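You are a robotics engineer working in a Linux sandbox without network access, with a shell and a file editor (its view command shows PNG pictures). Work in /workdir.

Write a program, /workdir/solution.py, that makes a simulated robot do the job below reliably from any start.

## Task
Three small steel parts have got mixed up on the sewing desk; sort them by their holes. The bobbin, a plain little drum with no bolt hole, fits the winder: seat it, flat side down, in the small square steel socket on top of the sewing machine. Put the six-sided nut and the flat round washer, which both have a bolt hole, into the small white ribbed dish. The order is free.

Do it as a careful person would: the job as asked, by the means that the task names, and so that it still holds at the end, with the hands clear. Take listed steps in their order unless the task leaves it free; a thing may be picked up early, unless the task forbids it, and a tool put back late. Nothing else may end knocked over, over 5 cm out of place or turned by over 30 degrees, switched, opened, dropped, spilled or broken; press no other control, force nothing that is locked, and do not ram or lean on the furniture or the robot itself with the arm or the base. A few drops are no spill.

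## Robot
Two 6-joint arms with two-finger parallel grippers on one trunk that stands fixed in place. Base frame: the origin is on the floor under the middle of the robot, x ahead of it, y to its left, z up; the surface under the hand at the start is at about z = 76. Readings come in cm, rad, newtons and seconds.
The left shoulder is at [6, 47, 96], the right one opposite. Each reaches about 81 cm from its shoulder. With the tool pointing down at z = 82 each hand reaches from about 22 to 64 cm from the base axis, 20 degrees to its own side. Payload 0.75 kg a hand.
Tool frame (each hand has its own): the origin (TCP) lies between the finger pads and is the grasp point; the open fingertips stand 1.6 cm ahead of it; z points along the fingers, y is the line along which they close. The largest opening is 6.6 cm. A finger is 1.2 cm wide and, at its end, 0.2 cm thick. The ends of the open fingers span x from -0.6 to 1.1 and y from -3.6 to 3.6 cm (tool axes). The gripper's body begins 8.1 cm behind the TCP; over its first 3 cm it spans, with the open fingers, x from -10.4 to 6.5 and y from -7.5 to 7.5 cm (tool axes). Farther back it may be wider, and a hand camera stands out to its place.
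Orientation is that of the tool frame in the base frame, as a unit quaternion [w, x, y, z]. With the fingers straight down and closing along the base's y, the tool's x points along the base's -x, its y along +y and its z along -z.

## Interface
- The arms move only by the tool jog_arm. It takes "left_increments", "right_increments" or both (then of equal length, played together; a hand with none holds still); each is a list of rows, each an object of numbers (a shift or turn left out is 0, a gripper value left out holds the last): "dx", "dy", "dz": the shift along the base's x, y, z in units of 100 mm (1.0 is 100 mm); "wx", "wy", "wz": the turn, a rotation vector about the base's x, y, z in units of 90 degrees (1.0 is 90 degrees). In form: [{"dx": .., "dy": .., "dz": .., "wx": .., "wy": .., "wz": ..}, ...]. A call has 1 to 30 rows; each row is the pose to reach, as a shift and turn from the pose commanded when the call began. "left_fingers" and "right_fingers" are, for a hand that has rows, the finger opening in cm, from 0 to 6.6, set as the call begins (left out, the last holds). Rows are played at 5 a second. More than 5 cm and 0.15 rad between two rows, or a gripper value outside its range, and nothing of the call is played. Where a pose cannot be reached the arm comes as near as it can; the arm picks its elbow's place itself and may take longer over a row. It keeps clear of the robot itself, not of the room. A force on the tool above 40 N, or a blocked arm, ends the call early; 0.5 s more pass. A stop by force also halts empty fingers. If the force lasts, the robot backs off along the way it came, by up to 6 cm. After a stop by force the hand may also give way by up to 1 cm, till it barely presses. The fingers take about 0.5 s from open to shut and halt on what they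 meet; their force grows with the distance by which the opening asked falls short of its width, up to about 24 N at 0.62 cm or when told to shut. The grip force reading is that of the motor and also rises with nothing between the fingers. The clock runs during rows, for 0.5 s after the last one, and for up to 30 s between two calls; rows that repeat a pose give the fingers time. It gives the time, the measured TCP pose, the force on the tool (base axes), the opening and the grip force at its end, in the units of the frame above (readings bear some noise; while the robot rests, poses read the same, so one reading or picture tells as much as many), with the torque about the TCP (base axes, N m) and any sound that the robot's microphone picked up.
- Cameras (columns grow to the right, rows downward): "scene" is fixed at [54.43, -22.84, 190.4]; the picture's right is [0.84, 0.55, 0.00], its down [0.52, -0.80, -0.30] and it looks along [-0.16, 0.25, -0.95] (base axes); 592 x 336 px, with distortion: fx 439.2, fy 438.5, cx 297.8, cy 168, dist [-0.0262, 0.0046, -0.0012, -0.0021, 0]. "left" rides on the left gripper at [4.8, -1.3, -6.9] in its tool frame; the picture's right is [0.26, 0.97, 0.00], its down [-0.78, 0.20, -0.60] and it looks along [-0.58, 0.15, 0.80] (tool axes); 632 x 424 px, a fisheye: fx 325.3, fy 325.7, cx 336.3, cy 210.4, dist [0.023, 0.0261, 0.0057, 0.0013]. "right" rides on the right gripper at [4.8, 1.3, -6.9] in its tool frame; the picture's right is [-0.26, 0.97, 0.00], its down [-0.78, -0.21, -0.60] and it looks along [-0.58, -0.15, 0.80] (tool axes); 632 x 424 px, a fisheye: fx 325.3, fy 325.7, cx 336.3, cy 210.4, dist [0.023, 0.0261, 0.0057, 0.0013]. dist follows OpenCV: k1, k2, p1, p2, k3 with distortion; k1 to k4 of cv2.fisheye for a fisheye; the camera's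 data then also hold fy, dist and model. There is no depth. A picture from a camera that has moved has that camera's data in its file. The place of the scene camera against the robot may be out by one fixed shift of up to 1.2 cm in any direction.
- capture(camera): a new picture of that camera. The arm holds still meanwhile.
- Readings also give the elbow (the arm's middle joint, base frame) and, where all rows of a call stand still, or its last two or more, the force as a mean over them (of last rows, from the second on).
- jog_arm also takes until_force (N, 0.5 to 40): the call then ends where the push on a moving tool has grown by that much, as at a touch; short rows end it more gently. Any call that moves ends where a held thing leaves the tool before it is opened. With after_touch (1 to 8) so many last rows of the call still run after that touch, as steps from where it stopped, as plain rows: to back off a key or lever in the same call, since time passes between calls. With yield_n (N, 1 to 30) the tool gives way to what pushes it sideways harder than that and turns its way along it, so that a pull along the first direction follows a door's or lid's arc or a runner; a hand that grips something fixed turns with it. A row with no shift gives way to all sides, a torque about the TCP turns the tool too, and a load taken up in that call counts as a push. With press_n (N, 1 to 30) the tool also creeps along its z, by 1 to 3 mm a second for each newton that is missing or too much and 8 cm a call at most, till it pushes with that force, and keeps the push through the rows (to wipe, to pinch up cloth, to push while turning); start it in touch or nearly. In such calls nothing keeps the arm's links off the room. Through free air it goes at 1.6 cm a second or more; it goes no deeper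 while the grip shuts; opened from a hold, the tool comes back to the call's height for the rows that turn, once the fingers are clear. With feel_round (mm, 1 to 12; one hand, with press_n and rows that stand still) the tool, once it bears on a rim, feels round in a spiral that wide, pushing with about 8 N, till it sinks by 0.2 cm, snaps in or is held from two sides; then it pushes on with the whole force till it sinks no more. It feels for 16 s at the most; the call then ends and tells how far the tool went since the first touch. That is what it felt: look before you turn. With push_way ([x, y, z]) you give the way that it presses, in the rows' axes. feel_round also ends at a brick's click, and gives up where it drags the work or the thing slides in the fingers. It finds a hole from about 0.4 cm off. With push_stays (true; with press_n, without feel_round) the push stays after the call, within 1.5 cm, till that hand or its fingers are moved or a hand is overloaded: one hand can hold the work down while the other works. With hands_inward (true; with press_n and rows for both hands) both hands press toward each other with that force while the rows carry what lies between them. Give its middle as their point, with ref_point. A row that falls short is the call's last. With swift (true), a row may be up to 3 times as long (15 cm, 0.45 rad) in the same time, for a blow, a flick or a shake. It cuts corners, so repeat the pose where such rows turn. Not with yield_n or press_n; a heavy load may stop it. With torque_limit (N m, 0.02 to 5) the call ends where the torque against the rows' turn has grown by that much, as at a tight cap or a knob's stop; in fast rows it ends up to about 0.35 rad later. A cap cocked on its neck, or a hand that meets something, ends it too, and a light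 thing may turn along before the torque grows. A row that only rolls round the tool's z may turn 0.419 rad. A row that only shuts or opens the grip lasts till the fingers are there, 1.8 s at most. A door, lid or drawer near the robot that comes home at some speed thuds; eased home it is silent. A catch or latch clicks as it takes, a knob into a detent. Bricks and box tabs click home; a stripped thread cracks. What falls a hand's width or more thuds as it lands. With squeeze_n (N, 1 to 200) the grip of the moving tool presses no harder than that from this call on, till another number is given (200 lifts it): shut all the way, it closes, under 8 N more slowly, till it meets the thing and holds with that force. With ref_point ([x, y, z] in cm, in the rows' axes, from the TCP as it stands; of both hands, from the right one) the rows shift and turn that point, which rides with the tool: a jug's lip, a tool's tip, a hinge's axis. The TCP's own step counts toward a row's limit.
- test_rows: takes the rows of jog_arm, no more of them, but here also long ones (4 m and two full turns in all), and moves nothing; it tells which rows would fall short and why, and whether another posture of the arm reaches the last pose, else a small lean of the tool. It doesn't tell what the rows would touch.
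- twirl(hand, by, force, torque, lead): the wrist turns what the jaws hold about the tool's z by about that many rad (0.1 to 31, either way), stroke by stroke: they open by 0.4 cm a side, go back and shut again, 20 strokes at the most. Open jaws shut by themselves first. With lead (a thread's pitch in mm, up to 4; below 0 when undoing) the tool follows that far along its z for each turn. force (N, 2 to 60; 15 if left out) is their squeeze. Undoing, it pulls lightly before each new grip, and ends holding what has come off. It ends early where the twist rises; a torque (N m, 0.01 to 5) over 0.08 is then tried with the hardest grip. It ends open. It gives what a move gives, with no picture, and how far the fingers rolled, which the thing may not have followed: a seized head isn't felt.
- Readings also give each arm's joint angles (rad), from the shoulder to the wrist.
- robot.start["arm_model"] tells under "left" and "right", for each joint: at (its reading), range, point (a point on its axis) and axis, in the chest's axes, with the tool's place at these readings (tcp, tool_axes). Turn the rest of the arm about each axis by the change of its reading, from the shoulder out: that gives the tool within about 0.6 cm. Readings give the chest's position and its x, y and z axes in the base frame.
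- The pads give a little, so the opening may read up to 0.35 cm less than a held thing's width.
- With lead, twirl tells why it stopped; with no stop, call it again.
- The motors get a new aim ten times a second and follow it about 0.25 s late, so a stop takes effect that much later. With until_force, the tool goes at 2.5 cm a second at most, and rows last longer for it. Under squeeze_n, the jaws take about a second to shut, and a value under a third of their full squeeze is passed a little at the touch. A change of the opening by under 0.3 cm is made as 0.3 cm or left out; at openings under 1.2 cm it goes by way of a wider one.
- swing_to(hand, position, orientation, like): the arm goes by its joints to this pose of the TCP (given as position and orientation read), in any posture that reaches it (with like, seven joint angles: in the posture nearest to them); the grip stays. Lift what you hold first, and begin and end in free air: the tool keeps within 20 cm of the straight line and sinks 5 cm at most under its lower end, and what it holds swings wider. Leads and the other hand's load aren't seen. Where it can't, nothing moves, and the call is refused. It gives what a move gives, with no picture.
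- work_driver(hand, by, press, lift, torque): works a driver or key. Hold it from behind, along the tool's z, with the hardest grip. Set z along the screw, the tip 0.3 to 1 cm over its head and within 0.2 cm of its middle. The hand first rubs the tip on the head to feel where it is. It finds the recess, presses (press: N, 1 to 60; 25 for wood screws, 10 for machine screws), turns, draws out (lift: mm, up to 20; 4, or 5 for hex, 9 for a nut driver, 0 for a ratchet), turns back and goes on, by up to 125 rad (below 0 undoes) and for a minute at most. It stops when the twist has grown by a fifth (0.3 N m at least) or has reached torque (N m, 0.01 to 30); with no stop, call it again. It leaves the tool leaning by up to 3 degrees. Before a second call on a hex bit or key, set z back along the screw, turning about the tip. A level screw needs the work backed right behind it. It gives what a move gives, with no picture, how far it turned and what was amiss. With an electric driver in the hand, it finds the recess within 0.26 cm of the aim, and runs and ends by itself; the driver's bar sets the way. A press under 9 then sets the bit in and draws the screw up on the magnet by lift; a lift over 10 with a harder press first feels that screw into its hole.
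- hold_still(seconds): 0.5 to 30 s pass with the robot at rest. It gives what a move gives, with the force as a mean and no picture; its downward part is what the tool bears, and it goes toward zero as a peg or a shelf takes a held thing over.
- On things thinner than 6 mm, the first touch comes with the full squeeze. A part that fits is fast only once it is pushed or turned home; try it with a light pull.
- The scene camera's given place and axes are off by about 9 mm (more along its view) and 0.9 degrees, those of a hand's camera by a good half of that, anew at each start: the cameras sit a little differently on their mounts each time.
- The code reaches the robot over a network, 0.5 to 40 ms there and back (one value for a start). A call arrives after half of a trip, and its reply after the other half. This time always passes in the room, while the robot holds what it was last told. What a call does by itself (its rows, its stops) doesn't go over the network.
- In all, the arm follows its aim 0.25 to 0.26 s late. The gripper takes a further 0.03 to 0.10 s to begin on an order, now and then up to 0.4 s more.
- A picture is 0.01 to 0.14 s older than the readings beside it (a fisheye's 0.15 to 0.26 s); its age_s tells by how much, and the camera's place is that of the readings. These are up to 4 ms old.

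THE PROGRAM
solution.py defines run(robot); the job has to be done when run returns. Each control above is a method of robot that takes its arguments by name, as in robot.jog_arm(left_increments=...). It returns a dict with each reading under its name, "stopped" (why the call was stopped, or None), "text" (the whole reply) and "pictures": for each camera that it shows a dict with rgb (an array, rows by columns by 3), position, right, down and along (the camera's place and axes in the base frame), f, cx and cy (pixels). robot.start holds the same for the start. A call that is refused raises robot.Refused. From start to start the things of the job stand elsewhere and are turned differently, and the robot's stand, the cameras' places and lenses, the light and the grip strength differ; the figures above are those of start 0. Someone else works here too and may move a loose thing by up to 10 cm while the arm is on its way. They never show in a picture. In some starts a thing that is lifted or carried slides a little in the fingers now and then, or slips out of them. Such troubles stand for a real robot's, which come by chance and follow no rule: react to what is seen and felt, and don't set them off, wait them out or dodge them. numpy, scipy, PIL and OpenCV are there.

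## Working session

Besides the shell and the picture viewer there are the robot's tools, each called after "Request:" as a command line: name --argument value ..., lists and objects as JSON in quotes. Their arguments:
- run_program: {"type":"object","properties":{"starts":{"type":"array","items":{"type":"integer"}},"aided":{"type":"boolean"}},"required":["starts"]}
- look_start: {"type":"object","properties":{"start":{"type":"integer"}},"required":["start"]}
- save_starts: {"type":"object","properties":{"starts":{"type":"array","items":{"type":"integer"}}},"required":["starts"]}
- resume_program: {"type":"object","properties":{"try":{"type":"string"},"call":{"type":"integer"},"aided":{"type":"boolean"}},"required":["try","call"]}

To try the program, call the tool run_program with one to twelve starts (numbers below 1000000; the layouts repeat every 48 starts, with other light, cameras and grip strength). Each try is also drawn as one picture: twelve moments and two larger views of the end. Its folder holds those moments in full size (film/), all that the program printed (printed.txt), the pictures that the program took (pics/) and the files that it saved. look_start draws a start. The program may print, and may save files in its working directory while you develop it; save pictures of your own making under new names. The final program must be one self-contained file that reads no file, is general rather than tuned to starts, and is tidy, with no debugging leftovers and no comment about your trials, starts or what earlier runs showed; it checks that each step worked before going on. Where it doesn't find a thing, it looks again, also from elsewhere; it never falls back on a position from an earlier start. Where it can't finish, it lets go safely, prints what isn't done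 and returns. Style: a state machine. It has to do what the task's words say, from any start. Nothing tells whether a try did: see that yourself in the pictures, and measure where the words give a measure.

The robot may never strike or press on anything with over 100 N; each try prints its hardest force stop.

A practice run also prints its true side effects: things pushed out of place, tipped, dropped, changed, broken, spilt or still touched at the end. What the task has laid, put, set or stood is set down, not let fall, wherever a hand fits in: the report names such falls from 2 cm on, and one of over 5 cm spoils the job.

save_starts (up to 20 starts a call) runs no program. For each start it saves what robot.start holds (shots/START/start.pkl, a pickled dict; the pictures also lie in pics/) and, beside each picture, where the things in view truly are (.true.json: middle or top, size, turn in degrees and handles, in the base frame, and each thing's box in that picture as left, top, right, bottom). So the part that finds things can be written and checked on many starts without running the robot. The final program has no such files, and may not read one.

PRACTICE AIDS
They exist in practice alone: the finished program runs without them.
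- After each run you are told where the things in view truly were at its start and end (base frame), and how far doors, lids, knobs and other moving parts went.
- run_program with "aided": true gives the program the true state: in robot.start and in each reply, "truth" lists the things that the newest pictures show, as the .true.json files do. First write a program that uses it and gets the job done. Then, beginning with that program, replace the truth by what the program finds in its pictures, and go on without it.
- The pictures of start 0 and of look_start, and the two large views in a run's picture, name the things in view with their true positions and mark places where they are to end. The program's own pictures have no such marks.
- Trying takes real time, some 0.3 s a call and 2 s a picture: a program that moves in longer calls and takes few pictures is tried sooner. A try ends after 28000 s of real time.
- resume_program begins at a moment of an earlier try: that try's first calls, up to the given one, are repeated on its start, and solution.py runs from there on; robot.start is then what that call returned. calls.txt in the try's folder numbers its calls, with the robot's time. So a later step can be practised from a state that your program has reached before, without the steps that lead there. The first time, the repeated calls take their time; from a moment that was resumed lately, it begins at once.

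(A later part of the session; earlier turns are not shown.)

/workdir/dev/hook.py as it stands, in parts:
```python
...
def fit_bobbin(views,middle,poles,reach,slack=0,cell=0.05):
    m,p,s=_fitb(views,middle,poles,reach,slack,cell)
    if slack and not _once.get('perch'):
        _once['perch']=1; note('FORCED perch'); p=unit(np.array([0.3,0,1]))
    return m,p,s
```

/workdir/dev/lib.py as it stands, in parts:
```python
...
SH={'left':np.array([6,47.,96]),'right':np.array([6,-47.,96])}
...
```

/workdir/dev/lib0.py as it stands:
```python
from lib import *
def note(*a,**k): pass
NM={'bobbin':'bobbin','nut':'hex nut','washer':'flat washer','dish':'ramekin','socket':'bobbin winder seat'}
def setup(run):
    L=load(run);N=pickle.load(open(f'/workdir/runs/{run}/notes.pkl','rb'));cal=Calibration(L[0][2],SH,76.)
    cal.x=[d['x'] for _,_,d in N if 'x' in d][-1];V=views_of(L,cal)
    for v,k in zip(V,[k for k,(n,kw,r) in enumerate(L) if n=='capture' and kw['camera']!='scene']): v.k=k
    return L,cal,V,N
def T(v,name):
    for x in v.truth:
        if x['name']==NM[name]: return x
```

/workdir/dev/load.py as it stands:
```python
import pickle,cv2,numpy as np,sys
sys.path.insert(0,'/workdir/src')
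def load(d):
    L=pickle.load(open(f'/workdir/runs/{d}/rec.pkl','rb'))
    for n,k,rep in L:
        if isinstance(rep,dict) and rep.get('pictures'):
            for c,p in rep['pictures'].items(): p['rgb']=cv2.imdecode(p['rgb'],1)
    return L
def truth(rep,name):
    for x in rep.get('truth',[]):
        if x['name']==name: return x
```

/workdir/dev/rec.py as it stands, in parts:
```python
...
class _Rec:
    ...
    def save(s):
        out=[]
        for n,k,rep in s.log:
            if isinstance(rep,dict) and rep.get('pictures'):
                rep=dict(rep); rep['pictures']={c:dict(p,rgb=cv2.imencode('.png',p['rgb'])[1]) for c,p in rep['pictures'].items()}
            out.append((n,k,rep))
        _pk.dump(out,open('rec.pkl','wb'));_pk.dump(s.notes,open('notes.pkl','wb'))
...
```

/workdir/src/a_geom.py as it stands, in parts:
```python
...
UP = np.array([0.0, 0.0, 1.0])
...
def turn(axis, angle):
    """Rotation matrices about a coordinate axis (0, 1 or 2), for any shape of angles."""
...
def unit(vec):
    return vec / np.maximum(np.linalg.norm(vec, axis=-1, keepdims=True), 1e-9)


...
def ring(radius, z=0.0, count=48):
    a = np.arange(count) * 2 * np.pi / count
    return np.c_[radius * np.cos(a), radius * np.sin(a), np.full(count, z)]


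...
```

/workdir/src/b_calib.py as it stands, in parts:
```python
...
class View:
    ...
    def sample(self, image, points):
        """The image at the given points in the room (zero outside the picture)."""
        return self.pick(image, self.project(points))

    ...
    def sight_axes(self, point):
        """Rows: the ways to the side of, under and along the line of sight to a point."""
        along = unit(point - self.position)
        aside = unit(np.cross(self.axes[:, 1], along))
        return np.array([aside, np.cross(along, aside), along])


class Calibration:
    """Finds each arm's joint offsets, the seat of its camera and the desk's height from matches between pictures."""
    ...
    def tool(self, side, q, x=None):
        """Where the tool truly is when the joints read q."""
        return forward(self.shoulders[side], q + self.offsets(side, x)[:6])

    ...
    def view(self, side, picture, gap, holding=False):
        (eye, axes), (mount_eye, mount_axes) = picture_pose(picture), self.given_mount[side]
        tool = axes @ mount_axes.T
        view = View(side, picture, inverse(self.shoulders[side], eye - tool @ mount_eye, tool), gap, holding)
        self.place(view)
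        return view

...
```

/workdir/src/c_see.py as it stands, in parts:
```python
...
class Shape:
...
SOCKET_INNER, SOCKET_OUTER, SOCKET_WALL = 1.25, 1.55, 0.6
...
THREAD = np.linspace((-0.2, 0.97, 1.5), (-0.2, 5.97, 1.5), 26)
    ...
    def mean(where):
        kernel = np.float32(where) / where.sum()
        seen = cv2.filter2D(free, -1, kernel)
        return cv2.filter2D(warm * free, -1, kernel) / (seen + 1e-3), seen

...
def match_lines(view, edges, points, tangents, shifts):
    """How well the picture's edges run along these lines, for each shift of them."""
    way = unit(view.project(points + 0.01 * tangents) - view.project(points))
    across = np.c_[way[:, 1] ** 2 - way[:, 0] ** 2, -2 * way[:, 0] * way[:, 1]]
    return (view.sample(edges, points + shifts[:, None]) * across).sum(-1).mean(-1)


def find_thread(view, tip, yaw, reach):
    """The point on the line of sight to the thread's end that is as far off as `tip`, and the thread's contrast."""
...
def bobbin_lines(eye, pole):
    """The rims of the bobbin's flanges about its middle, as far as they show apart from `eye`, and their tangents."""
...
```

```bash
cd /workdir/dev; cat lib.py | head -30; cat > de.py <<'E'
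from lib0 import *
import re
out=[]
for pre in sys.argv[1:]:
  for d in sorted(glob.glob(f'/workdir/runs/{pre}*'),key=lambda s:int(s.split('start')[1])):
    run=d[14:];L,cal,V,N=setup(run);so=[x['socket'] for k,_,x in N if 'socket' in x]
    if not so: continue
    so=so[-1];Rm=turn(2,so[3]);S=np.array([T(v,'socket') for v in V if T(v,'socket')][-1]['top']);E=[];items=[];last=None
    for v in V:
        txt=[t for k,t,_ in N if k==v.k and t and 'insert' in t]
        if txt and T(v,'bobbin'):
            if last and v.k>last+3: break
            last=v.k;b=T(v,'bobbin');est=np.array(re.findall(r'\[(.*?)\]',txt[0])[0].split(),float);true=(np.array(b['centre'])-S-.6*UP)@Rm
            if b['tilt']<4 and true[2]>0.9:
                E.append(est-true);held=[x['held'] for k,_,x in N if 'held' in x and k<v.k][-1]
                items.append(dict(pic=L[v.k][2]['pictures'][v.side],side=v.side,gap=v.gap,true=true,est=est,held=held,k=v.k))
                sight=unit(so[:3]+UP*(true[2]+.6)-v.position)@Rm
    if not E: continue
    e=np.mean(E,0);out.append(dict(run=run,start={k:v for k,v in L[0][2].items()},x=cal.x,so=so,items=items))
    print(f"{run[4:]:9s} {v.side[0]} el{np.degrees(np.arcsin(-sight[2])):3.0f} n{len(E)} err {e} depth {e@sight:5.2f}",end=' | ' if len(out)%2 else '\n')
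pickle.dump(out,open('/tmp/de.pkl','wb'))
E
python3 de.py 017 018 019 020 021 024
```

```text
import sys,glob,time,os,pickle
sys.path.insert(0,'/workdir/dev')
from load import load,truth
exec(''.join(open(f).read() for f in sorted(glob.glob('/workdir/src/*.py'))))
np.set_printoptions(precision=2,suppress=True,linewidth=200)
SH={'left':np.array([6,47.,96]),'right':np.array([6,-47.,96])}
def views_of(L,cal):
    V=[];gap={'left':6.6,'right':6.6}
    for n,k,r in L[1:]:
        if isinstance(r,dict):
            for s in SIDES: gap[s]=r.get(s+'_finger_gap',gap[s])
        if n=='capture' and k['camera']!='scene':
            v=cal.view(k['camera'],r['pictures'][k['camera']],gap[k['camera']]);v.truth=r.get('truth',[]);V.append(v)
    return V
RUNS=['009_start%d'%s for s in (1,2,3,5,8,11,14,19,23,29,34,45)]
def setup(run):
    L=load(run);cal=Calibration(L[0][2],SH,76.);cal.x=np.load(f'/workdir/runs/{run}/x.npy');V=views_of(L,cal)
    return L,cal,V
def tr(v,name):
    for x in v.truth:
        if x['name']==name: return np.array(x.get('centre') or x.get('top'))
def grid(c,half,res):
    g=np.arange(-half,half+1e-6,res);xx,yy=np.meshgrid(g,g);return np.stack([xx+c[0],yy+c[1],0*xx+c[2]],-1)
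start4    l el 30 n5 err [ 0.07 -0.15 -0.08] depth  0.18 | start6    l el 26 n3 err [-0.03  0.03  0.03] depth -0.05
start9    l el 28 n3 err [-0.05  0.06  0.07] depth -0.10 | start10   l el 28 n3 err [-0.01 -0.02 -0.01] depth  0.02
start12   l el 23 n2 err [ 0.02 -0.05 -0.03] depth  0.06 | start13   l el 19 n3 err [ 0.04 -0.05 -0.04] depth  0.07
start23   l el 81 n3 err [-0.07  0.11 -0.01] depth  0.03 | start88   r el 71 n4 err [-0.05  0.06 -0.05] depth  0.03
start5    l el 30 n3 err [0.01 0.03 0.05] depth -0.04 | start10   l el 28 n3 err [-0.01  0.07  0.02] depth -0.07
start16   l el 83 n5 err [-0.09  0.06 -0.16] depth  0.17 | start17   l el 33 n2 err [-0.02  0.11  0.14] depth -0.17
start18   l el 83 n3 err [-0.05  0.05  0.05] depth -0.05 | start20   l el 27 n3 err [ 0.04 -0.06 -0.01] depth  0.07
start21   l el 26 n5 err [ 0.15 -0.22 -0.12] depth  0.29 | start22   l el 23 n3 err [-0.06  0.09  0.06] depth -0.12
start23   l el 81 n4 err [-0.04 -0.02 -0.03] depth  0.04 | start40   r el 77 n4 err [-0.06 -0.01 -0.21] depth  0.21
start16   l el 83 n13 err [-0.05 -0.04 -0.1 ] depth  0.10 | start18   l el 84 n7 err [-0.03  0.04 -0.03] depth  0.03
start24   l el 30 n5 err [-0.09  0.1   0.09] depth -0.16 | start25   l el 25 n5 err [-0.14  0.13  0.12] depth -0.22
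start26   l el 29 n4 err [-0.04 -0.01  0.04] depth -0.02 | start27   l el 25 n5 err [-0.02  0.12  0.03] depth -0.12
start28   l el 25 n6 err [-0.03  0.09  0.02] depth -0.10 | start30   l el 26 n7 err [-0.02 -0.02  0.02] depth  0.00
start31   l el 25 n5 err [-0.   -0.09 -0.01] depth  0.08 | start32   l el 32 n5 err [-0.02  0.05  0.05] depth -0.08
start26   l el 28 n5 err [-0.04  0.08  0.06] depth -0.10 | start33   l el 17 n3 err [ 0.09 -0.13 -0.04] depth  0.16
start35   l el 25 n5 err [ 0.04 -0.02 -0.03] depth  0.05 | start36   l el 80 n4 err [ 0.   -0.16 -0.09] depth  0.09
start37   l el 84 n4 err [-0.03  0.25  0.65] depth -0.66 | start38   l el 81 n6 err [-0.1  -0.14 -0.42] depth  0.44
start41   l el 24 n5 err [ 0.03 -0.03 -0.01] depth  0.04 | start42   l el 19 n5 err [ 0.15 -0.13 -0.09] depth  0.22
start43   l el 22 n4 err [-0.04  0.12  0.08] depth -0.15 | start44   l el 25 n6 err [-0.04  0.1   0.09] depth -0.14
start46   l el 31 n5 err [-0.02  0.01  0.05] depth -0.04 | start47   l el 22 n5 err [-0.01 -0.01  0.03] depth -0.00
start2    l el 35 n6 err [-0.02  0.08  0.07] depth -0.11 | start13   l el 19 n3 err [ 0.01 -0.01  0.05] depth -0.00
start29   l el 26 n6 err [-0.03  0.22  0.13] depth -0.25 | start36   l el 81 n7 err [ 0.01 -0.01 -0.07] depth  0.07
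start1274 l el 28 n6 err [-0.07  0.07  0.07] depth -0.12 | 
```

```bash
cd /workdir/dev; cat > dp.py <<'E'
from lib0 import *
D=pickle.load(open('/tmp/de.pkl','rb'))
def rim_lines(yaw):
    along=np.linspace(-1,1,12)[:,None];pts=[];tan=[]
    for n in ring(1,count=4):
        t=np.cross(UP,n)
        for half in (SOCKET_INNER,SOCKET_OUTER):
            pts.append(n*half+along*t*(half-0.15)+SOCKET_WALL*UP);tan.append(np.tile(t,(12,1)))
    r=turn(2,yaw);return np.vstack(pts)@r.T,np.vstack(tan)@r.T
def best(view,edges,c,pts,tan,reach,cell,prior=0):
    loc=np.stack(np.meshgrid(*[np.arange(-r,r+1e-6,k) for r,k in zip(reach,cell)],indexing='ij'),-1).reshape(-1,3)
    sh=loc@view.sight_axes(c);s=match_lines(view,edges,c+pts,tan,sh)-prior*loc[:,2]**2
    return loc[s.argmax()],s.max()
rows=[]
for d in D:
    cal=Calibration(d['start'],SH,76.);cal.x=d['x'];so=d['so'];Rm=turn(2,so[3]);res=[]
    for it in d['items'][:3]:
        if it['true'][2]<1.5: continue
        v=cal.view(it['side'],it['pic'],it['gap'],True);tcp,ax=cal.tool(v.side,v.q)
        middle=tcp+ax@it['held']+.6*UP
        m,pole,sc=fit_bobbin([v],middle,[UP],(0.4,0.4,0))
        exp=so[:3]+Rm@THREAD[0];tip,c=find_thread(v,exp,so[3],0.5);sock=so[:3]+tip-exp
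        est=(m-.6*UP-sock)@Rm;sight=v.sight_axes(m)[2]@Rm;err=(est-it['true'])@sight
        r=[err]
        for e in (v.strong_edges,v.all_edges):
            p,t=bobbin_lines(v.position-m,UP);b,sb=best(v,e,m,p,t,(.08,.08,.7),(.01,.01,.035))
            p,t=rim_lines(so[3]);ok=v.sample(v.free,(sock+p)[None])[0]>.5
            s,ss=best(v,e,sock,p[ok],t[ok],(.12,.12,.7),(.015,.015,.035))
            r+=[b[2],s[2],ss]
        res.append(r+[ok.mean(),-sight[2]])
    if res: rows.append(np.mean(res,0));print(d['run'][1:],rows[-1],np.std(res,0)[[1,2,4,5]])
R=np.array(rows);np.save('/tmp/R.npy',R)
for name,m in (('shallow',R[:,-1]<.7),('steep',R[:,-1]>.7)):
    X=R[m];print(name,len(X),'std',X[:,0].std(),'strong',np.mean(X[:,0]+X[:,1]-X[:,2]),np.std(X[:,0]+X[:,1]-X[:,2]),'all',np.mean(X[:,0]+X[:,4]-X[:,5]),np.std(X[:,0]+X[:,4]-X[:,5]))
    for cols in ([1,2],[4,5],[1,5]):
        A=np.c_[X[:,cols],np.ones(len(X))];w=np.linalg.lstsq(A,X[:,0],rcond=None)[0];print('  ',cols,w,np.std(X[:,0]-A@w))
E
time python3 dp.py | cut -c1-120
```

```text
17_start4 [ 0.24  0.   -0.1   0.37  0.02 -0.09  0.62  0.8   0.52] [0.   0.04 0.02 0.02]
17_start6 [-0.12  0.11 -0.3   0.41  0.23 -0.31  0.73  0.97  0.41] [0.   0.02 0.16 0.04]
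17_start9 [-0.11 -0.07 -0.4   0.37  0.04 -0.3   0.69  0.97  0.45] [0.   0.02 0.   0.12]
17_start10 [-0.05  0.12 -0.28  0.39  0.14 -0.24  0.68  0.94  0.45] [0.02 0.   0.   0.04]
17_start12 [ 0.07  0.04 -0.28  0.39  0.07 -0.24  0.71  0.97  0.35] [0. 0. 0. 0.]
17_start13 [ 0.05  0.09 -0.16  0.45  0.18 -0.47  0.71  0.96  0.32] [0.02 0.02 0.   0.23]
17_start23 [-0.06 -0.02  0.11  0.55 -0.02  0.05  0.82  0.3   0.99] [0.02 0.32 0.02 0.33]
17_start88 [ 0.16 -0.16 -0.33  0.56 -0.03 -0.4   0.85  0.42  0.94] [0.05 0.02 0.   0.02]
18_start5 [-0.04  0.05 -0.4   0.38  0.18 -0.45  0.65  0.96  0.48] [0.02 0.02 0.   0.04]
18_start10 [-0.07  0.25 -0.24  0.36  0.26 -0.23  0.6   0.95  0.46] [0.   0.   0.05 0.02]
18_start16 [ 0.17 -0.07 -0.12  0.54  0.06  0.06  0.76  0.27  0.99] [0.03 0.35 0.09 0.44]
18_start17 [-0.18  0.11 -0.37  0.42  0.18 -0.42  0.7   0.84  0.54] [0.   0.02 0.04 0.04]
18_start18 [-0.09  0.19  0.46  0.57  0.28  0.35  0.82  0.27  0.99] [0.02 0.21 0.07 0.28]
18_start20 [ 0.07  0.   -0.21  0.38  0.   -0.16  0.67  0.97  0.44] [0.04 0.   0.04 0.05]
18_start21 [ 0.36 -0.49 -0.44  0.46 -0.47 -0.42  0.76  0.93  0.43] [0.04 0.02 0.05 0.04]
18_start22 [-0.17  0.16 -0.35  0.42  0.25 -0.37  0.71  0.97  0.37] [0.02 0.04 0.04 0.02]
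18_start23 [ 0.04  0.   -0.31  0.47  0.08  0.19  0.64  0.27  0.99] [0.03 0.28 0.09 0.19]
18_start40 [ 0.22 -0.03  0.15  0.55  0.07 -0.27  0.86  0.3   0.97] [0.08 0.39 0.14 0.09]
19_start16 [ 0.16 -0.17  0.46  0.53 -0.07  0.28  0.77  0.28  0.99] [0.   0.21 0.04 0.07]
19_start18 [ 0.01 -0.01  0.68  0.62 -0.03  0.56  0.85  0.26  0.99] [0.03 0.02 0.17 0.11]
19_start24 [-0.1   0.02 -0.45  0.38  0.06 -0.54  0.72  1.    0.49] [0.03 0.   0.03 0.02]
19_start25 [-0.19  0.09 -0.47  0.4   0.14  0.05  0.72  0.83  0.39] [0.02 0.02 0.   0.51]
19_start26 [-0.06  0.12 -0.29  0.34  0.16 -0.27  0.63  0.86  0.47] [0.02 0.03 0.03 0.04]
19_start27 [-0.15  0.28 -0.06  0.39  0.29 -0.2   0.67  1.    0.4 ] [0.05 0.19 0.08 0.06]
19_start28 [-0.05  0.07 -0.31  0.38  0.12 -0.33  0.65  0.99  0.41] [0.04 0.18 0.02 0.19]
19_start30 [-0.06 -0.01 -0.52  0.37  0.05 -0.16  0.66  0.95  0.42] [0.03 0.03 0.06 0.61]
19_start31 [ 0.04  0.07 -0.22  0.44  0.12 -0.43  0.71  0.93  0.42] [0.05 0.26 0.06 0.06]
19_start32 [-0.1   0.15 -0.21  0.37  0.18 -0.28  0.67  0.98  0.5 ] [0.02 0.03 0.05 0.08]
20_start26 [-0.13  0.28 -0.05  0.34  0.42 -0.16  0.65  0.91  0.46] [0.03 0.23 0.15 0.25]
20_start33 [ 0.17 -0.03 -0.23  0.33 -0.07 -0.24  0.64  1.    0.28] [0.   0.02 0.   0.  ]
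20_start35 [ 0.03 -0.02 -0.3   0.35  0.02 -0.16  0.69  0.95  0.43] [0.02 0.02 0.02 0.16]
20_start36 [ 0.07 -0.27 -0.08  0.41 -0.17 -0.21  0.63  0.27  0.99] [0.02 0.49 0.1  0.37]
20_start37 [-0.54  0.39  0.56  0.66  0.42  0.67  0.88  0.29  0.99] [0. 0. 0. 0.]
20_start38 [ 0.42 -0.08  0.65  0.49 -0.19  0.29  0.7   0.26  0.99] [0.04 0.02 0.18 0.32]
20_start41 [ 0.04  0.18 -0.31  0.37  0.23 -0.23  0.68  0.94  0.41] [0.07 0.07 0.05 0.05]
20_start42 [ 0.2   0.18 -0.09  0.31  0.2  -0.07  0.63  0.9   0.34] [0.   0.02 0.02 0.06]
20_start43 [-0.14  0.35 -0.38  0.39  0.28 -0.28  0.7   1.    0.36] [0.03 0.07 0.   0.07]
20_start44 [-0.13  0.02 -0.3   0.44  0.    0.    0.75  0.92  0.39] [0.02 0.02 0.   0.45]
20_start46 [-0.04  0.04 -0.24  0.47  0.12 -0.24  0.76  0.82  0.5 ] [0.03 0.05 0.03 0.08]
20_start47 [ 0.07  0.02 -0.31  0.34  0.08 -0.34  0.68  0.96  0.36] [0.03 0.03 0.04 0.02]
21_start2 [-0.11  0.21  0.    0.34  0.28  0.26  0.65  0.83  0.56] [0.03 0.37 0.03 0.4 ]
21_start13 [ 0.01  0.04 -0.28  0.46  0.   -0.26  0.71  0.95  0.33] [0.   0.   0.04 0.02]
21_start29 [-0.2   0.42 -0.3   0.41  0.51 -0.28  0.69  0.84  0.39] [0.04 0.02 0.02 0.04]
21_start36 [ 0.09 -0.26  0.35  0.52  0.    0.15  0.77  0.27  0.99] [0.07 0.15 0.31 0.29]
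24_start1274 [-0.17  0.16  0.32  0.38  0.23 -0.03  0.68  0.93  0.46] [0.04 0.45 0.03 0.52]
shallow 33 std 0.13094031542116788 strong 0.3192059128824034 0.15269116353887094 all 0.34448369066018114 0.1905929250226
   [1, 2] [-0.63  0.2   0.08] 0.09513684396198627
   [4, 5] [-0.55 -0.    0.04] 0.09490917715466107
   [1, 5] [-0.56  0.02  0.03] 0.09978979435274721
steep 12 std 0.2228574102871207 strong -0.20047619986694956 0.3587539166930743 all -0.056101199866949426 0.3719500390407
   [1, 2] [-0.98  0.06  0.  ] 0.14884124665152992
   [4, 5] [-0.95 -0.15  0.11] 0.129321823814403
   [1, 5] [-0.86 -0.07  0.03] 0.1489289170008829
real	0m44.441s
user	0m39.661s
sys	0m3.689s
```

```bash
cd /workdir/dev; python3 - <<'E'
import numpy as np
np.set_printoptions(precision=3,suppress=True)
R=np.load('/tmp/R.npy')
for name,m in (('shallow',R[:,-1]<.7),('steep',R[:,-1]>.7),('all',R[:,-1]>0)):
    X=R[m]
    for g in (0,.5,.7,.85,1):
        r=X[:,0]+g*X[:,1];print(name,g,'mean %.3f std %.3f'%(r.mean(),r.std()),np.sort(r)[[0,1,-2,-1]])
E
```

```text
shallow 0 mean -0.031 std 0.131 [-0.196 -0.192  0.237  0.359]
shallow 0.5 mean 0.014 std 0.100 [-0.149 -0.145  0.237  0.29 ]
shallow 0.7 mean 0.032 std 0.102 [-0.159 -0.131  0.237  0.325]
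shallow 0.85 mean 0.046 std 0.109 [-0.17  -0.118  0.237  0.351]
shallow 1 mean 0.059 std 0.120 [-0.18  -0.131  0.237  0.377]
steep 0 mean 0.054 std 0.223 [-0.543 -0.088  0.225  0.423]
steep 0.5 mean 0.034 std 0.169 [-0.351 -0.069  0.207  0.382]
steep 0.7 mean 0.025 std 0.156 [-0.274 -0.117  0.2    0.366]
steep 0.85 mean 0.019 std 0.151 [-0.216 -0.158  0.195  0.354]
steep 1 mean 0.013 std 0.150 [-0.198 -0.167  0.19   0.341]
all 0 mean -0.008 std 0.165 [-0.543 -0.196  0.359  0.423]
all 0.5 mean 0.019 std 0.123 [-0.351 -0.149  0.29   0.382]
all 0.7 mean 0.030 std 0.119 [-0.274 -0.159  0.325  0.366]
all 0.85 mean 0.039 std 0.122 [-0.216 -0.17   0.351  0.354]
all 1 mean 0.047 std 0.131 [-0.198 -0.18   0.341  0.377]
```

```bash
cd /workdir && ls && cat src/f_job.py
```

```text
build.sh
dev
final.sh
final_023.py
final_025.py
pics
runs
shots
solution.py
src
src_015
src_016b
src_017b
src_018
src_020
start0
summ.py


# ---------------------------------------------------------------- the job

DESK_HEIGHT = 76.0
HOVER = 9.0
MOST_SURVEYS, MOST_TRIES, MOST_STEPS = 3, 10, 250
GOALS = {"washer": "dish", "nut": "dish", "bobbin": "socket"}
# Views over the desk for the right arm: bearing, distance from the shoulder, height, lean, way of the lean, roll.
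SURVEY = ((0, 24, 116, 0, 0, 0), (28, 22, 114, -8, 0, 0), (66, 30, 114, -8, 0, 0), (58, 36, 115, 15, -70, -20),
          (50, 38, 114, 0, 0, 60), (52, 54, 114, 35, 0, 155), (24, 48, 114, 25, 0, 155), (35, 34, 115, 18, 75, 40))
# Per part: width in the grip, opening to come down with, height of the fingertips, overlap of the pads, cost of a lean.
GRIP = {"bobbin": (2.1, 4.0, 0.4, 0.8, 2.0), "nut": (1.9, 3.6, 0.1, 0.55, 4.0), "washer": (3.0, 4.6, 0.0, 0.12, 14.0)}
CARRY_SQUEEZE = {"bobbin": FULL_SQUEEZE, "nut": 15, "washer": 15}
SURE_MATCH = {"bobbin": 0.42, "nut": 0.6, "washer": 0.38}
FEELERS = np.array([(0, 0, 0), (0, 0.2, 0), (0.2, 0.1, 0), (-0.2, 0.1, 0), (0, -0.2, 0), (0.35, 0, 0), (-0.35, 0, 0)])
HEADINGS = np.radians(np.arange(0, 360, 10))
LEANS = np.radians(np.arange(-30, 46, 5))


def survey_posture(side, bearing, distance, height, lean, way, roll):
    mirror = 1 if side == "right" else -1
    bearing, way, roll = np.radians([bearing, way, roll]) * mirror
    axes = turn(2, bearing + way) @ turn(1, -np.radians(lean)) @ turn(2, -way) @ tool_axes(0, 0) @ turn(2, roll)
    tcp = SHOULDER[side] * [1, 1, 0] + turn(2, bearing) @ [distance, 0, height]
    return inverse(SHOULDER[side], tcp, axes)


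def lean_of(axes):
    return np.arcsin(-axes[..., 2, 0])


class Job:
    """The state machine: each state does one step, checks it and returns the next state."""

    def __init__(self, robot):
        self.calibration = Calibration(robot.start, SHOULDER, DESK_HEIGHT)
        self.room = Room(self.calibration)
        self.arms = {side: Arm(robot, side, self.calibration) for side in SIDES}
        self.arm, self.part, self.goal = self.arms["right"], None, None
        self.tries, self.surveys = dict.fromkeys(GOALS, 0), 0
        self.first_seen, self.last_seen = {}, {}
        self.placed = {}                      # the parts that are at their goals, and how far from the middle
        self.rest = None                      # a free place on the desk for the part
        self.tcp = self.axes = None           # the pose that the hand is heading for
        self.held = self.lean = None          # the held part's foot in the tool frame, the hand's lean when it took it
        self.socket_views = []

    # ------------------------------------------------------------ moving and looking

    def go(self, arm, q, pace=0.8):
        arm.follow(self.room.route(arm.side, arm.q, q, arm.gap), pace)

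    def park(self, arm):
        home = survey_posture(arm.side, *SURVEY[0])
        if np.abs(arm.q - home).max() > 0.1:
            self.go(arm, home)

    def take_turn(self, side):
        """Makes this the working arm, with the other one out of its way."""
        self.park(self.arms[SIDES[1 - SIDES.index(side)]])
        self.arm = self.arms[side]

    def look_from(self, q):
        self.go(self.arm, q)
        return self.arm.look(self.held is not None)

    def look_at(self, target, sight, distance):
        q, cost = self.room.viewpoint(self.arm.side, target, sight, distance, self.arm.q)
        if not np.isfinite(cost):
            raise Setback("no place to look from")
        return self.look_from(q)

    def locate(self, views):
        """Notes where the views show the loose parts and the dish; returns the names of those found."""
        wanted = set(SHAPES) - {"bobbin"}.intersection(self.placed) - {self.part if self.held is not None else None}
        seen = [(name, np.r_[pose, score]) for view in views
                for name, pose, score in sightings(view, self.calibration.desk) if score > 0.8 and name in wanted]
        found = {name for name, _ in seen}
        for name in found:
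            own = np.array([fit for kind, fit in seen if kind == name])
            together = np.linalg.norm(own[:, None, :2] - own[:, :2], axis=2) < 1.0
            group = own[together[(together @ own[:, 4]).argmax()]]
            self.room.things[name] = group[group[:, 4].argmax(), :4]
            self.first_seen.setdefault(name, self.room.things[name][:3])
            self.placed.pop(name, None)
        return found

    def refit(self, name, view):
        """Measures a thing anew in a close view; returns how far it lies from where it was thought to be."""
        before = self.room.things[name]
        pose, score = fit_on_desk(view, name, before[:3], 0.3 if name == "dish" else 0.6)
        note(f"refit {name} {pose - before} {score:.2f}")
        if score > 0.7:
            self.room.things[name] = pose
        elif name not in self.locate([view]):
            self.lose(name, before)
            raise Setback(f"the {name} is not where it was")
        return np.linalg.norm(self.room.things[name][:2] - before[:2])

    def lose(self, name, place):
        self.room.things.pop(name, None)
        self.last_seen[name] = np.r_[place[:2], self.calibration.desk]

    def missing(self):
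        return ({self.part if self.held is None else None, self.goal} & set(SHAPES)) - set(self.room.things)

    def watch(self, socket):
        """Measures the held bobbin and, by the thread, the socket: the bobbin's foot and axis in the socket's frame."""
        self.check_grip()
        view, (tcp, axes), rot = self.arm.look(), self.arm.pose, turn(2, socket[3])
        upright = tool_axes(0, self.lean)[2]
        middle = tcp + axes @ (self.held + 0.6 * upright)
        poles = axes @ turn(1, np.radians(sorted(range(-28, 29, 4), key=abs))) @ upright
        seen, pole, score = fit_bobbin([view], middle, poles, (0.2, 0.4, 0))
        expected = socket[:3] + rot @ THREAD[0]
        tip, contrast = find_thread(view, expected, socket[3], 0.5 if middle[2] - socket[2] > 2.1 else 0.12)
        note(f"  watch c{contrast:.2f} {(tip - expected) @ rot} s{score:.2f} {(seen - middle) @ rot}")
        if score > 0.14:
            self.held, middle = self.held + (seen - middle) @ axes, seen
        if contrast > 0.08 and pole[2] > 0.98:
            socket[:3] += tip - expected
        return (middle - 0.6 * UP - socket[:3]) @ rot, pole @ rot

    # ------------------------------------------------------------ handling

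    def gripping(self):
        return -0.6 < self.arm.gap - GRIP[self.part][0] < 0.35

    def check_grip(self):
        if not self.gripping():
            raise Setback(f"the {self.part} is not in the grip")

    def withdraw(self, distance):
        tcp, axes = self.arm.pose
        self.arm.slide(withdrawn(tcp, axes, 1.2), axes, learn=0)
        self.arm.slide(withdrawn(tcp, axes, distance), axes, 0.5)

    def lower(self, tcp, touch):
        """Brings the TCP down to a place in short steps; with `touch` on till it rests on what is there."""
        arm, unanswered, lightest = self.arm, 0.0, np.inf
        for _ in range(20):
            miss, lightest = tcp - arm.pose[0], min(lightest, arm.force[2])
            aside = np.linalg.norm(miss[:2])
            bearing = unanswered > 0.7 or unanswered > 0.1 and arm.force[2] > lightest + 6
            if aside < 0.2 and (bearing or miss[2] > -0.12 and not touch):
                return
            step = np.clip(-miss[2] - 0.6 * (aside > 0.15), 0.2 * (touch and aside < 0.2), 0.5) * (not bearing)
            arm.shift(np.r_[0.8 * miss[:2], -step])
            unanswered = max(unanswered + step - (tcp - arm.pose[0] - miss)[2], 0) * (miss[2] > -0.5)
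            note(f"  lower {step:.2f} {arm.pose[0] - tcp} {unanswered:.2f} F{arm.force[2]:.0f}")

    def take(self, foot, axes):
        """Comes down on the part that stands at `foot` and shuts the fingers on it."""
        tcp = grasp_position(foot, axes, *GRIP[self.part][2:4])
        self.arm.slide(tcp + 1.2 * UP, axes)
        self.lower(tcp, self.part == "washer")
        note(f"down {self.arm.pose[0] - tcp} lean {np.degrees(lean_of(axes)):.0f}")
        self.arm.fingers(0)
        note(f"gap {self.arm.gap} {self.arm.pose[0] - tcp}")
        here, facing = self.arm.pose
        self.held, self.lean = (foot - here) @ facing * [1, 0, 1], lean_of(facing)
        note(None, held=self.held)
        self.lose(self.part, foot)
        self.check_grip()

    def release(self):
        self.check_grip()
        self.arm.fingers(GRIP[self.part][0] + 0.7)
        self.held = None
        self.lose(self.part, self.arm.pose[0])
        self.withdraw(HOVER)
        self.arm.fingers(WIDE_OPEN)

    # ------------------------------------------------------------ choosing poses

    def grasps(self, side, foot):
        """Poses with the fingers about the part when it stands at `foot`: TCP, axes and cost."""
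        _, opening, tip_height, overlap, lean_cost = GRIP[self.part]
        heading, lean = (a.ravel() for a in np.meshgrid(HEADINGS, LEANS))
        axes = tool_axes(heading, lean)
        tcp = grasp_position(foot, axes, tip_height, overlap)
        return tcp, axes, self.room.stance(side, tcp, axes, opening, self.part) + lean_cost * lean ** 2

    def desk_spots(self, side):
        return self.grasps(side, self.rest + 0.3 * UP)

    def dish_spots(self, side):
        """Poses that put the part on the dish's floor, beside what is there already."""
        dish, (width, _, tip_height, overlap, _) = self.room.things["dish"], GRIP[self.part]
        heading, lean, ahead = (a.ravel() for a in np.meshgrid(HEADINGS[::2], LEANS[::2], np.arange(-1.8, 1.9, 0.9)))
        axes = tool_axes(heading, lean)
        offset = ahead[:, None] * np.c_[np.cos(heading), np.sin(heading), 0 * heading]
        tcp = grasp_position(dish[:3] + offset + DISH_FLOOR * UP, axes, tip_height + 0.7, overlap)
        cost = self.room.stance(side, tcp, axes, width + 0.7, self.part) + 3 * lean ** 2
        others = [place for part, place in self.placed.items() if GOALS[part] == "dish"]
        for other in others:
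            cost += 2 * np.maximum(2.6 - np.linalg.norm(offset - other, axis=1), 0)
        if not others:
            cost += 2 * np.maximum(0.9 - np.abs(ahead), 0)
        return tcp, axes, cost

    def seats(self, side):
        """Poses that put the bobbin on the socket's floor, with the fingers on either side of the thread."""
        socket, leans = self.room.machine, LEANS if self.held is None else [self.lean]
        heading, lean = (a.ravel() for a in np.meshgrid(socket[3] + np.radians(np.arange(0, 360, 5)), leans))
        axes = tool_axes(heading, lean)
        tcp = (grasp_position(socket[:3], axes, *GRIP["bobbin"][2:4]) if self.held is None
               else socket[:3] - apply(axes, self.held))
        room = finger_distance((socket[:3] + THREAD[1:] @ turn(2, socket[3]).T - tcp[:, None]) @ axes, 2.1).min(1)
        cost = np.where(room > 0.25, 5 * np.maximum(1 - room, 0) ** 2, np.inf)
        able = np.isfinite(cost)
        cost[able] += self.room.stance(side, tcp[able] + 1.3 * UP, axes[able], 2.8)
        return tcp, axes, cost

    def onward(self, side, q, lean):
        """Poses at the goal, and the cost of each for a part taken in each of the postures q."""
        tcp, axes, cost = {"desk": self.desk_spots, "dish": self.dish_spots, "socket": self.seats}[self.goal](side)
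        tcp, axes, cost = (a[np.isfinite(cost)] for a in (tcp, axes, cost))
        travel = np.linalg.norm((self.calibration.joints(side, tcp, axes) - q[:, None]) * JOINT_WEIGHT, axis=2)
        tilt = np.abs(lean_of(axes) - lean[:, None])
        tilt_cost = np.where(tilt < 0.06, 0, np.inf) if self.part == "bobbin" else 3 * tilt ** 2
        return tcp, axes, cost + 1.5 * travel + tilt_cost

    def best_grasp(self, side):
        """The best grasp from which this arm can also bring the part to the goal: cost, TCP and axes."""
        tcp, axes, cost = self.grasps(side, self.room.things[self.part][:3])
        q, able = self.calibration.joints(side, tcp, axes), np.isfinite(cost)
        cost[able] += (self.onward(side, q[able], lean_of(axes[able]))[2].min(1, initial=np.inf)
                       + np.linalg.norm((q[able] - self.arms[side].q) * JOINT_WEIGHT, axis=1))
        best = cost.argmin()
        return cost[best], tcp[best], axes[best]

    # ------------------------------------------------------------ states

    def survey(self):
        """Looks over the desk with both hands' cameras, calibrates them and finds the things."""
        swivel = np.array([0, 0, 0, 0, 0, -25]) * self.surveys
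        self.surveys += 1
        for side, arm in self.arms.items():
            arm.anchor()
            for station in SURVEY:
                arm.follow([survey_posture(side, *station + swivel)])
                self.calibration.add(arm.look())
            arm.follow([survey_posture(side, *SURVEY[0])])
        agreed = self.calibration.solve(np.r_[np.geomspace(30, 0.7, 16), [0.7] * 3])
        machine, votes = find_machine(self.calibration.views, self.calibration.desk + MACHINE_HEIGHT)
        note(f"agreed {agreed} votes {votes:.1f} machine {machine}")
        if agreed < 150 or votes < 2.5:
            return self.survey if self.surveys < MOST_SURVEYS else None
        self.room.machine = machine
        self.locate(self.calibration.views)
        note(f"found {list(self.room.things)}", x=self.calibration.x, machine=machine, things=dict(self.room.things))
        return self.choose

    def choose(self):
        """Picks the next part and the arm for it; if no arm can take it to its goal, it is moved on the desk first."""
        left = [part for part in GOALS if part not in self.placed and self.tries[part] < MOST_TRIES]
        if not left:
            return self.finish
        self.part, self.goal = left[0], GOALS[left[0]]
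        self.tries[self.part] += 1
        if self.missing():
            return self.search
        plans = (self.goal, self.room.things[self.part][:3]), ("desk", self.first_seen[self.part])
        for self.goal, self.rest in plans:
            costs = {side: self.best_grasp(side)[0] for side in SIDES}
            note(f"{self.part} to {self.goal} {np.array(list(costs.values()))}")
            if np.isfinite(min(costs.values())):
                self.take_turn(min(costs, key=costs.get))
                inspected = any(view.side == self.arm.side for view in self.socket_views)
                return self.inspect if self.goal == "socket" and not inspected else self.approach
        self.tries[self.part] = MOST_TRIES
        return self.choose

    def search(self):
        """Looks for a missing thing: about where it was last, then all over the desk."""
        name, onward = min(self.missing()), self.choose if self.held is None else self.carry
        if name in self.last_seen:
            for offset in np.vstack([np.zeros(3), ring(10, count=5)]):
                q, cost = self.room.viewpoint(self.arm.side, self.last_seen[name] + offset, -UP, 28, self.arm.q)
                if np.isfinite(cost) and name in self.locate([self.look_from(q)]):
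                    return onward
        for side in SIDES if self.held is None else [self.arm.side]:
            self.take_turn(side)
            for station in SURVEY:
                if name in self.locate([self.look_from(survey_posture(side, *station))]):
                    return onward
        self.tries[self.part] += MOST_TRIES // 2
        if self.held is not None:
            self.goal = "desk"
        return self.check_dish if self.goal == "dish" else onward

    def inspect(self):
        """Measures the socket from three sides."""
        socket = self.room.machine
        way = unit((socket[:3] - self.arm.shoulder) * [1, 1, 0])
        views = [self.look_at(socket[:3], sight, 14) for sight in
                 (turn(2, 0.8) @ way - 1.2 * UP, turn(2, -0.8) @ way - 1.2 * UP, -UP)]
        pose, _ = fit_socket(views, socket, 1.0, 0.1)
        pose, strength = fit_socket(views, pose, 0.3, 0.1)
        note(f"socket {pose - socket} {strength:.2f}", socket=pose)
        if strength < 0.5:
            raise Setback("the socket does not show")
        self.room.machine, self.socket_views = pose, views
        return self.approach

    def approach(self):
        """Comes near the part in two steps and measures it after each."""
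        arm, views = self.arm, []
        if self.goal == "socket":
            views.append(self.look_at(self.room.things[self.part][:3], -UP, 17))
            if self.refit(self.part, views[-1]) > 3:
                return self.choose
        arm.fingers(GRIP[self.part][1])
        for distance, pace in ((HOVER, 0.8), (4.0, 0.4)):
            cost, tcp, self.axes = self.best_grasp(arm.side)
            if not np.isfinite(cost):
                return self.choose
            self.go(arm, arm.joints(withdrawn(tcp, self.axes, distance), self.axes), pace)
            views.append(arm.look())
            if self.refit(self.part, views[-1]) > 1.0:
                return self.choose
        if self.goal == "socket":
            shape = SHAPES[self.part]
            self.room.things[self.part] = fit_edges(views, "warmth", shape.silhouette, self.room.things[self.part],
                                                    (1, 1, 0.1, 1e-3), (0.4, 0.2, 0.15), shape.band)[0]
        return self.grasp

    def grasp(self):
        """Takes the part from the desk."""
        self.take(self.room.things[self.part][:3], self.axes)
        return self.carry

    def carry(self):
        """Lifts the part and brings it over its goal in one move."""
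        arm = self.arm
        tcp, axes, cost = self.onward(arm.side, arm.q[None], np.array([self.lean]))
        if not np.isfinite(cost).any():
            self.goal = "desk"
            raise Setback("the goal is out of reach")
        self.tcp, self.axes = tcp[cost.argmin()], axes[cost.argmin()]
        here, facing = arm.pose
        low = np.clip(self.calibration.desk + HOVER + TIP_Z - here[2], 0, HOVER)
        out = [arm.joints(withdrawn(here, facing, share * low), facing) for share in (0.13, 0.4, 0.7, 1)]
        into = [arm.joints(withdrawn(self.tcp, self.axes, distance), self.axes)
                for distance in ((HOVER, 6.0, 4.0) if self.goal == "socket" else (6.0, 4.6))]
        arm.follow([*out, *self.room.route(arm.side, out[-1], into[0], arm.gap), *into[1:]],
                   squeeze_n=CARRY_SQUEEZE[self.part])
        self.check_grip()
        return {"desk": self.put_down, "dish": self.deliver, "socket": self.line_up}[self.goal]

    def put_down(self):
        """Sets the part on the desk, to be taken anew."""
        self.arm.slide(self.tcp, self.axes)
        self.release()
        return self.choose

    def deliver(self):
        """Measures the dish again and sets the part down in it."""
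        before = self.room.things["dish"]
        if self.refit("dish", self.arm.look(holding=True)) > 1.0:
            return self.carry
        self.arm.slide(self.tcp + self.room.things["dish"][:3] - before[:3], self.axes, 0.4)
        note(f"at {self.arm.pose[0] - self.tcp} lean {np.degrees(lean_of(self.axes)):.0f}")
        self.release()
        return self.check_dish

    def check_dish(self):
        """Looks into the dish, from several sides if need be, for the part that should lie there now."""
        if "dish" not in self.room.things:
            return self.choose
        for slant in np.vstack([np.zeros(3), ring(0.3, count=3)]):
            view = self.look_at(self.room.things["dish"][:3] + DISH_FLOOR * UP, slant - UP, 18)
            self.refit("dish", view)
            floor = self.room.things["dish"][:3] + DISH_FLOOR * UP
            foot, score = find_part(view, view.all_edges, self.part, floor, DISH_WALL - SHAPES[self.part].radius)
            note(f"in dish {self.part} {foot - floor} {score:.2f}")
            if self.part in self.locate([view]):
                break
            if score > SURE_MATCH[self.part]:
                self.placed[self.part] = foot - floor
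                break
        return self.choose

    def line_up(self):
        """Brings the bobbin just over the thread's height."""
        self.arm.slide(self.tcp + turn(2, self.room.machine[3]) @ [0, -0.08, 2.3], self.axes)
        return self.seat

    def seat(self):
        """Lowers the bobbin in short steps, past the thread and into the socket, and feels about if it is held up."""
        arm, socket = self.arm, self.room.machine.copy()
        unanswered, pressed = 0.0, 0
        for waited in range(3 * len(FEELERS) + 15):
            foot, pole = self.watch(socket)
            height, tilt = foot[2], np.linalg.norm(pole[:2])
            aim = [0, -0.14 if height > 1.4 else -0.03, 0] + FEELERS[pressed // 3 % len(FEELERS)] + pole * (tilt > 0.1)
            miss = (aim - foot) * [1, 1, 0]
            aside = np.linalg.norm(miss) - 0.02 * max(waited - 5, 0)
            note(f"  insert {foot} {pole[:2]} {unanswered:.2f} {pressed} F{np.linalg.norm(arm.force):.0f}")
            if height < 0.05 or height - tilt < min(0.3 + 0.03 * pressed, 0.45) and (tilt < 0.1 or aside < 0.1):
                break
            lowest = tilt if aside < 0.1 or height < 0.5 else 1.1 if aside < 0.2 else 1.9
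            step, before = np.clip(height - lowest, 0, 0.4) * (unanswered < 0.55), arm.pose[0]
            if not arm.shift(-step * UP, turn(2, socket[3]) @ (0.8 * miss)):
                unanswered = step = 0.0
            unanswered = max(unanswered + step - (before - arm.pose[0])[2], 0) * (height < 1.0 or pressed > 0)
            pressed += unanswered >= 0.55
        if height > 1.0:
            self.goal = "desk"
            raise Setback("the bobbin does not go into the socket")
        self.release()
        return self.check_socket

    def check_socket(self):
        """Looks whether the bobbin stands on the socket's floor; one on the rim or beside it is taken again."""
        socket = self.room.machine[:3]
        views = [self.look_from(view.q) for view in self.socket_views[::-1]]
        foot, score = find_part(views[0], views[0].strong_edges, "bobbin", socket, 4.0)
        note(f"on machine {foot - socket} {score:.2f}")
        if score < SURE_MATCH["bobbin"]:
            return self.choose
        poles = unit(UP + np.vstack([np.zeros(3), ring(0.4, count=8)]))
        middle, pole, _ = fit_bobbin(views, foot + 0.8 * UP, poles, (0.4, 0.4, 0.5), slack=2)
        foot = middle - 0.6 * UP
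        note(f"seated {foot - socket} {pole}")
        off_centre = np.linalg.norm((foot - socket)[:2])
        if pole[2] > 0.99 and foot[2] - socket[2] < 0.3 and off_centre < 0.5:
            self.placed["bobbin"] = foot - socket
            return self.choose
        self.tries["bobbin"] += 1
        if self.tries["bobbin"] > MOST_TRIES:
            return self.choose
        self.arm.fingers(3.2)
        tcp = grasp_position(foot, self.axes, *GRIP["bobbin"][2:4])
        self.go(self.arm, self.arm.joints(withdrawn(tcp, self.axes, HOVER), self.axes))
        self.arm.slide(withdrawn(tcp, self.axes, 2.0), self.axes)
        self.take(foot, self.axes)
        if off_centre < 0.6:
            return self.seat
        self.withdraw(4.0)
        return self.carry

    def recover(self):
        """After a setback: gets the hand clear, then goes on from what it holds."""
        arm = self.arm
        if self.room.machine is None:
            return self.survey if self.surveys < MOST_SURVEYS else None
        dropped = self.held is not None and not self.gripping()
        if dropped:
            self.held = None
            self.lose(self.part, arm.pose[0])
        if self.held is None and arm.gap < 3:
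            arm.fingers(3)
        _, room, _, height = self.room.clearance(arm.side, arm.q[None], arm.gap)[:, 0]
        if min(room, height) < 3:
            self.withdraw(6.0)
        if self.held is None:
            arm.fingers(WIDE_OPEN)
            at_goal = dropped and height > 1.0
            return {"dish": self.check_dish, "socket": self.check_socket}.get(at_goal and self.goal, self.choose)
        self.tries[self.part] += 1
        if self.tries[self.part] > MOST_TRIES:
            self.goal = "desk"
        return self.search if self.missing() else self.carry

    def give_up(self):
        """Leaves the rest of the job, and sets what is still held down on whatever lies under the hand."""
        self.tries = dict.fromkeys(GOALS, MOST_TRIES)
        if self.held is not None:
            tcp, axes = self.arm.pose
            with suppress(Setback):
                self.arm.slide(tcp - ((tcp + axes @ self.held)[2] - self.calibration.desk) * UP, axes, until_force=15)
            self.release()
        return self.finish

    def finish(self):
        """Gets both hands clear."""
        for arm in self.arms.values():
            self.park(arm)


def run(robot):
    job = Job(robot)
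    state = job.survey
    for steps_left in range(MOST_STEPS, 0, -1):
        if steps_left == 10:
            state = job.give_up
        note(None, state=state.__name__)
        try:
            state = state()
        except (Setback, robot.Refused):
            state = job.recover
        if not state:
            break
    for part, goal in GOALS.items():
        if part not in job.placed:
            print(f"Not done: the {part} is not in the {goal}.")
```

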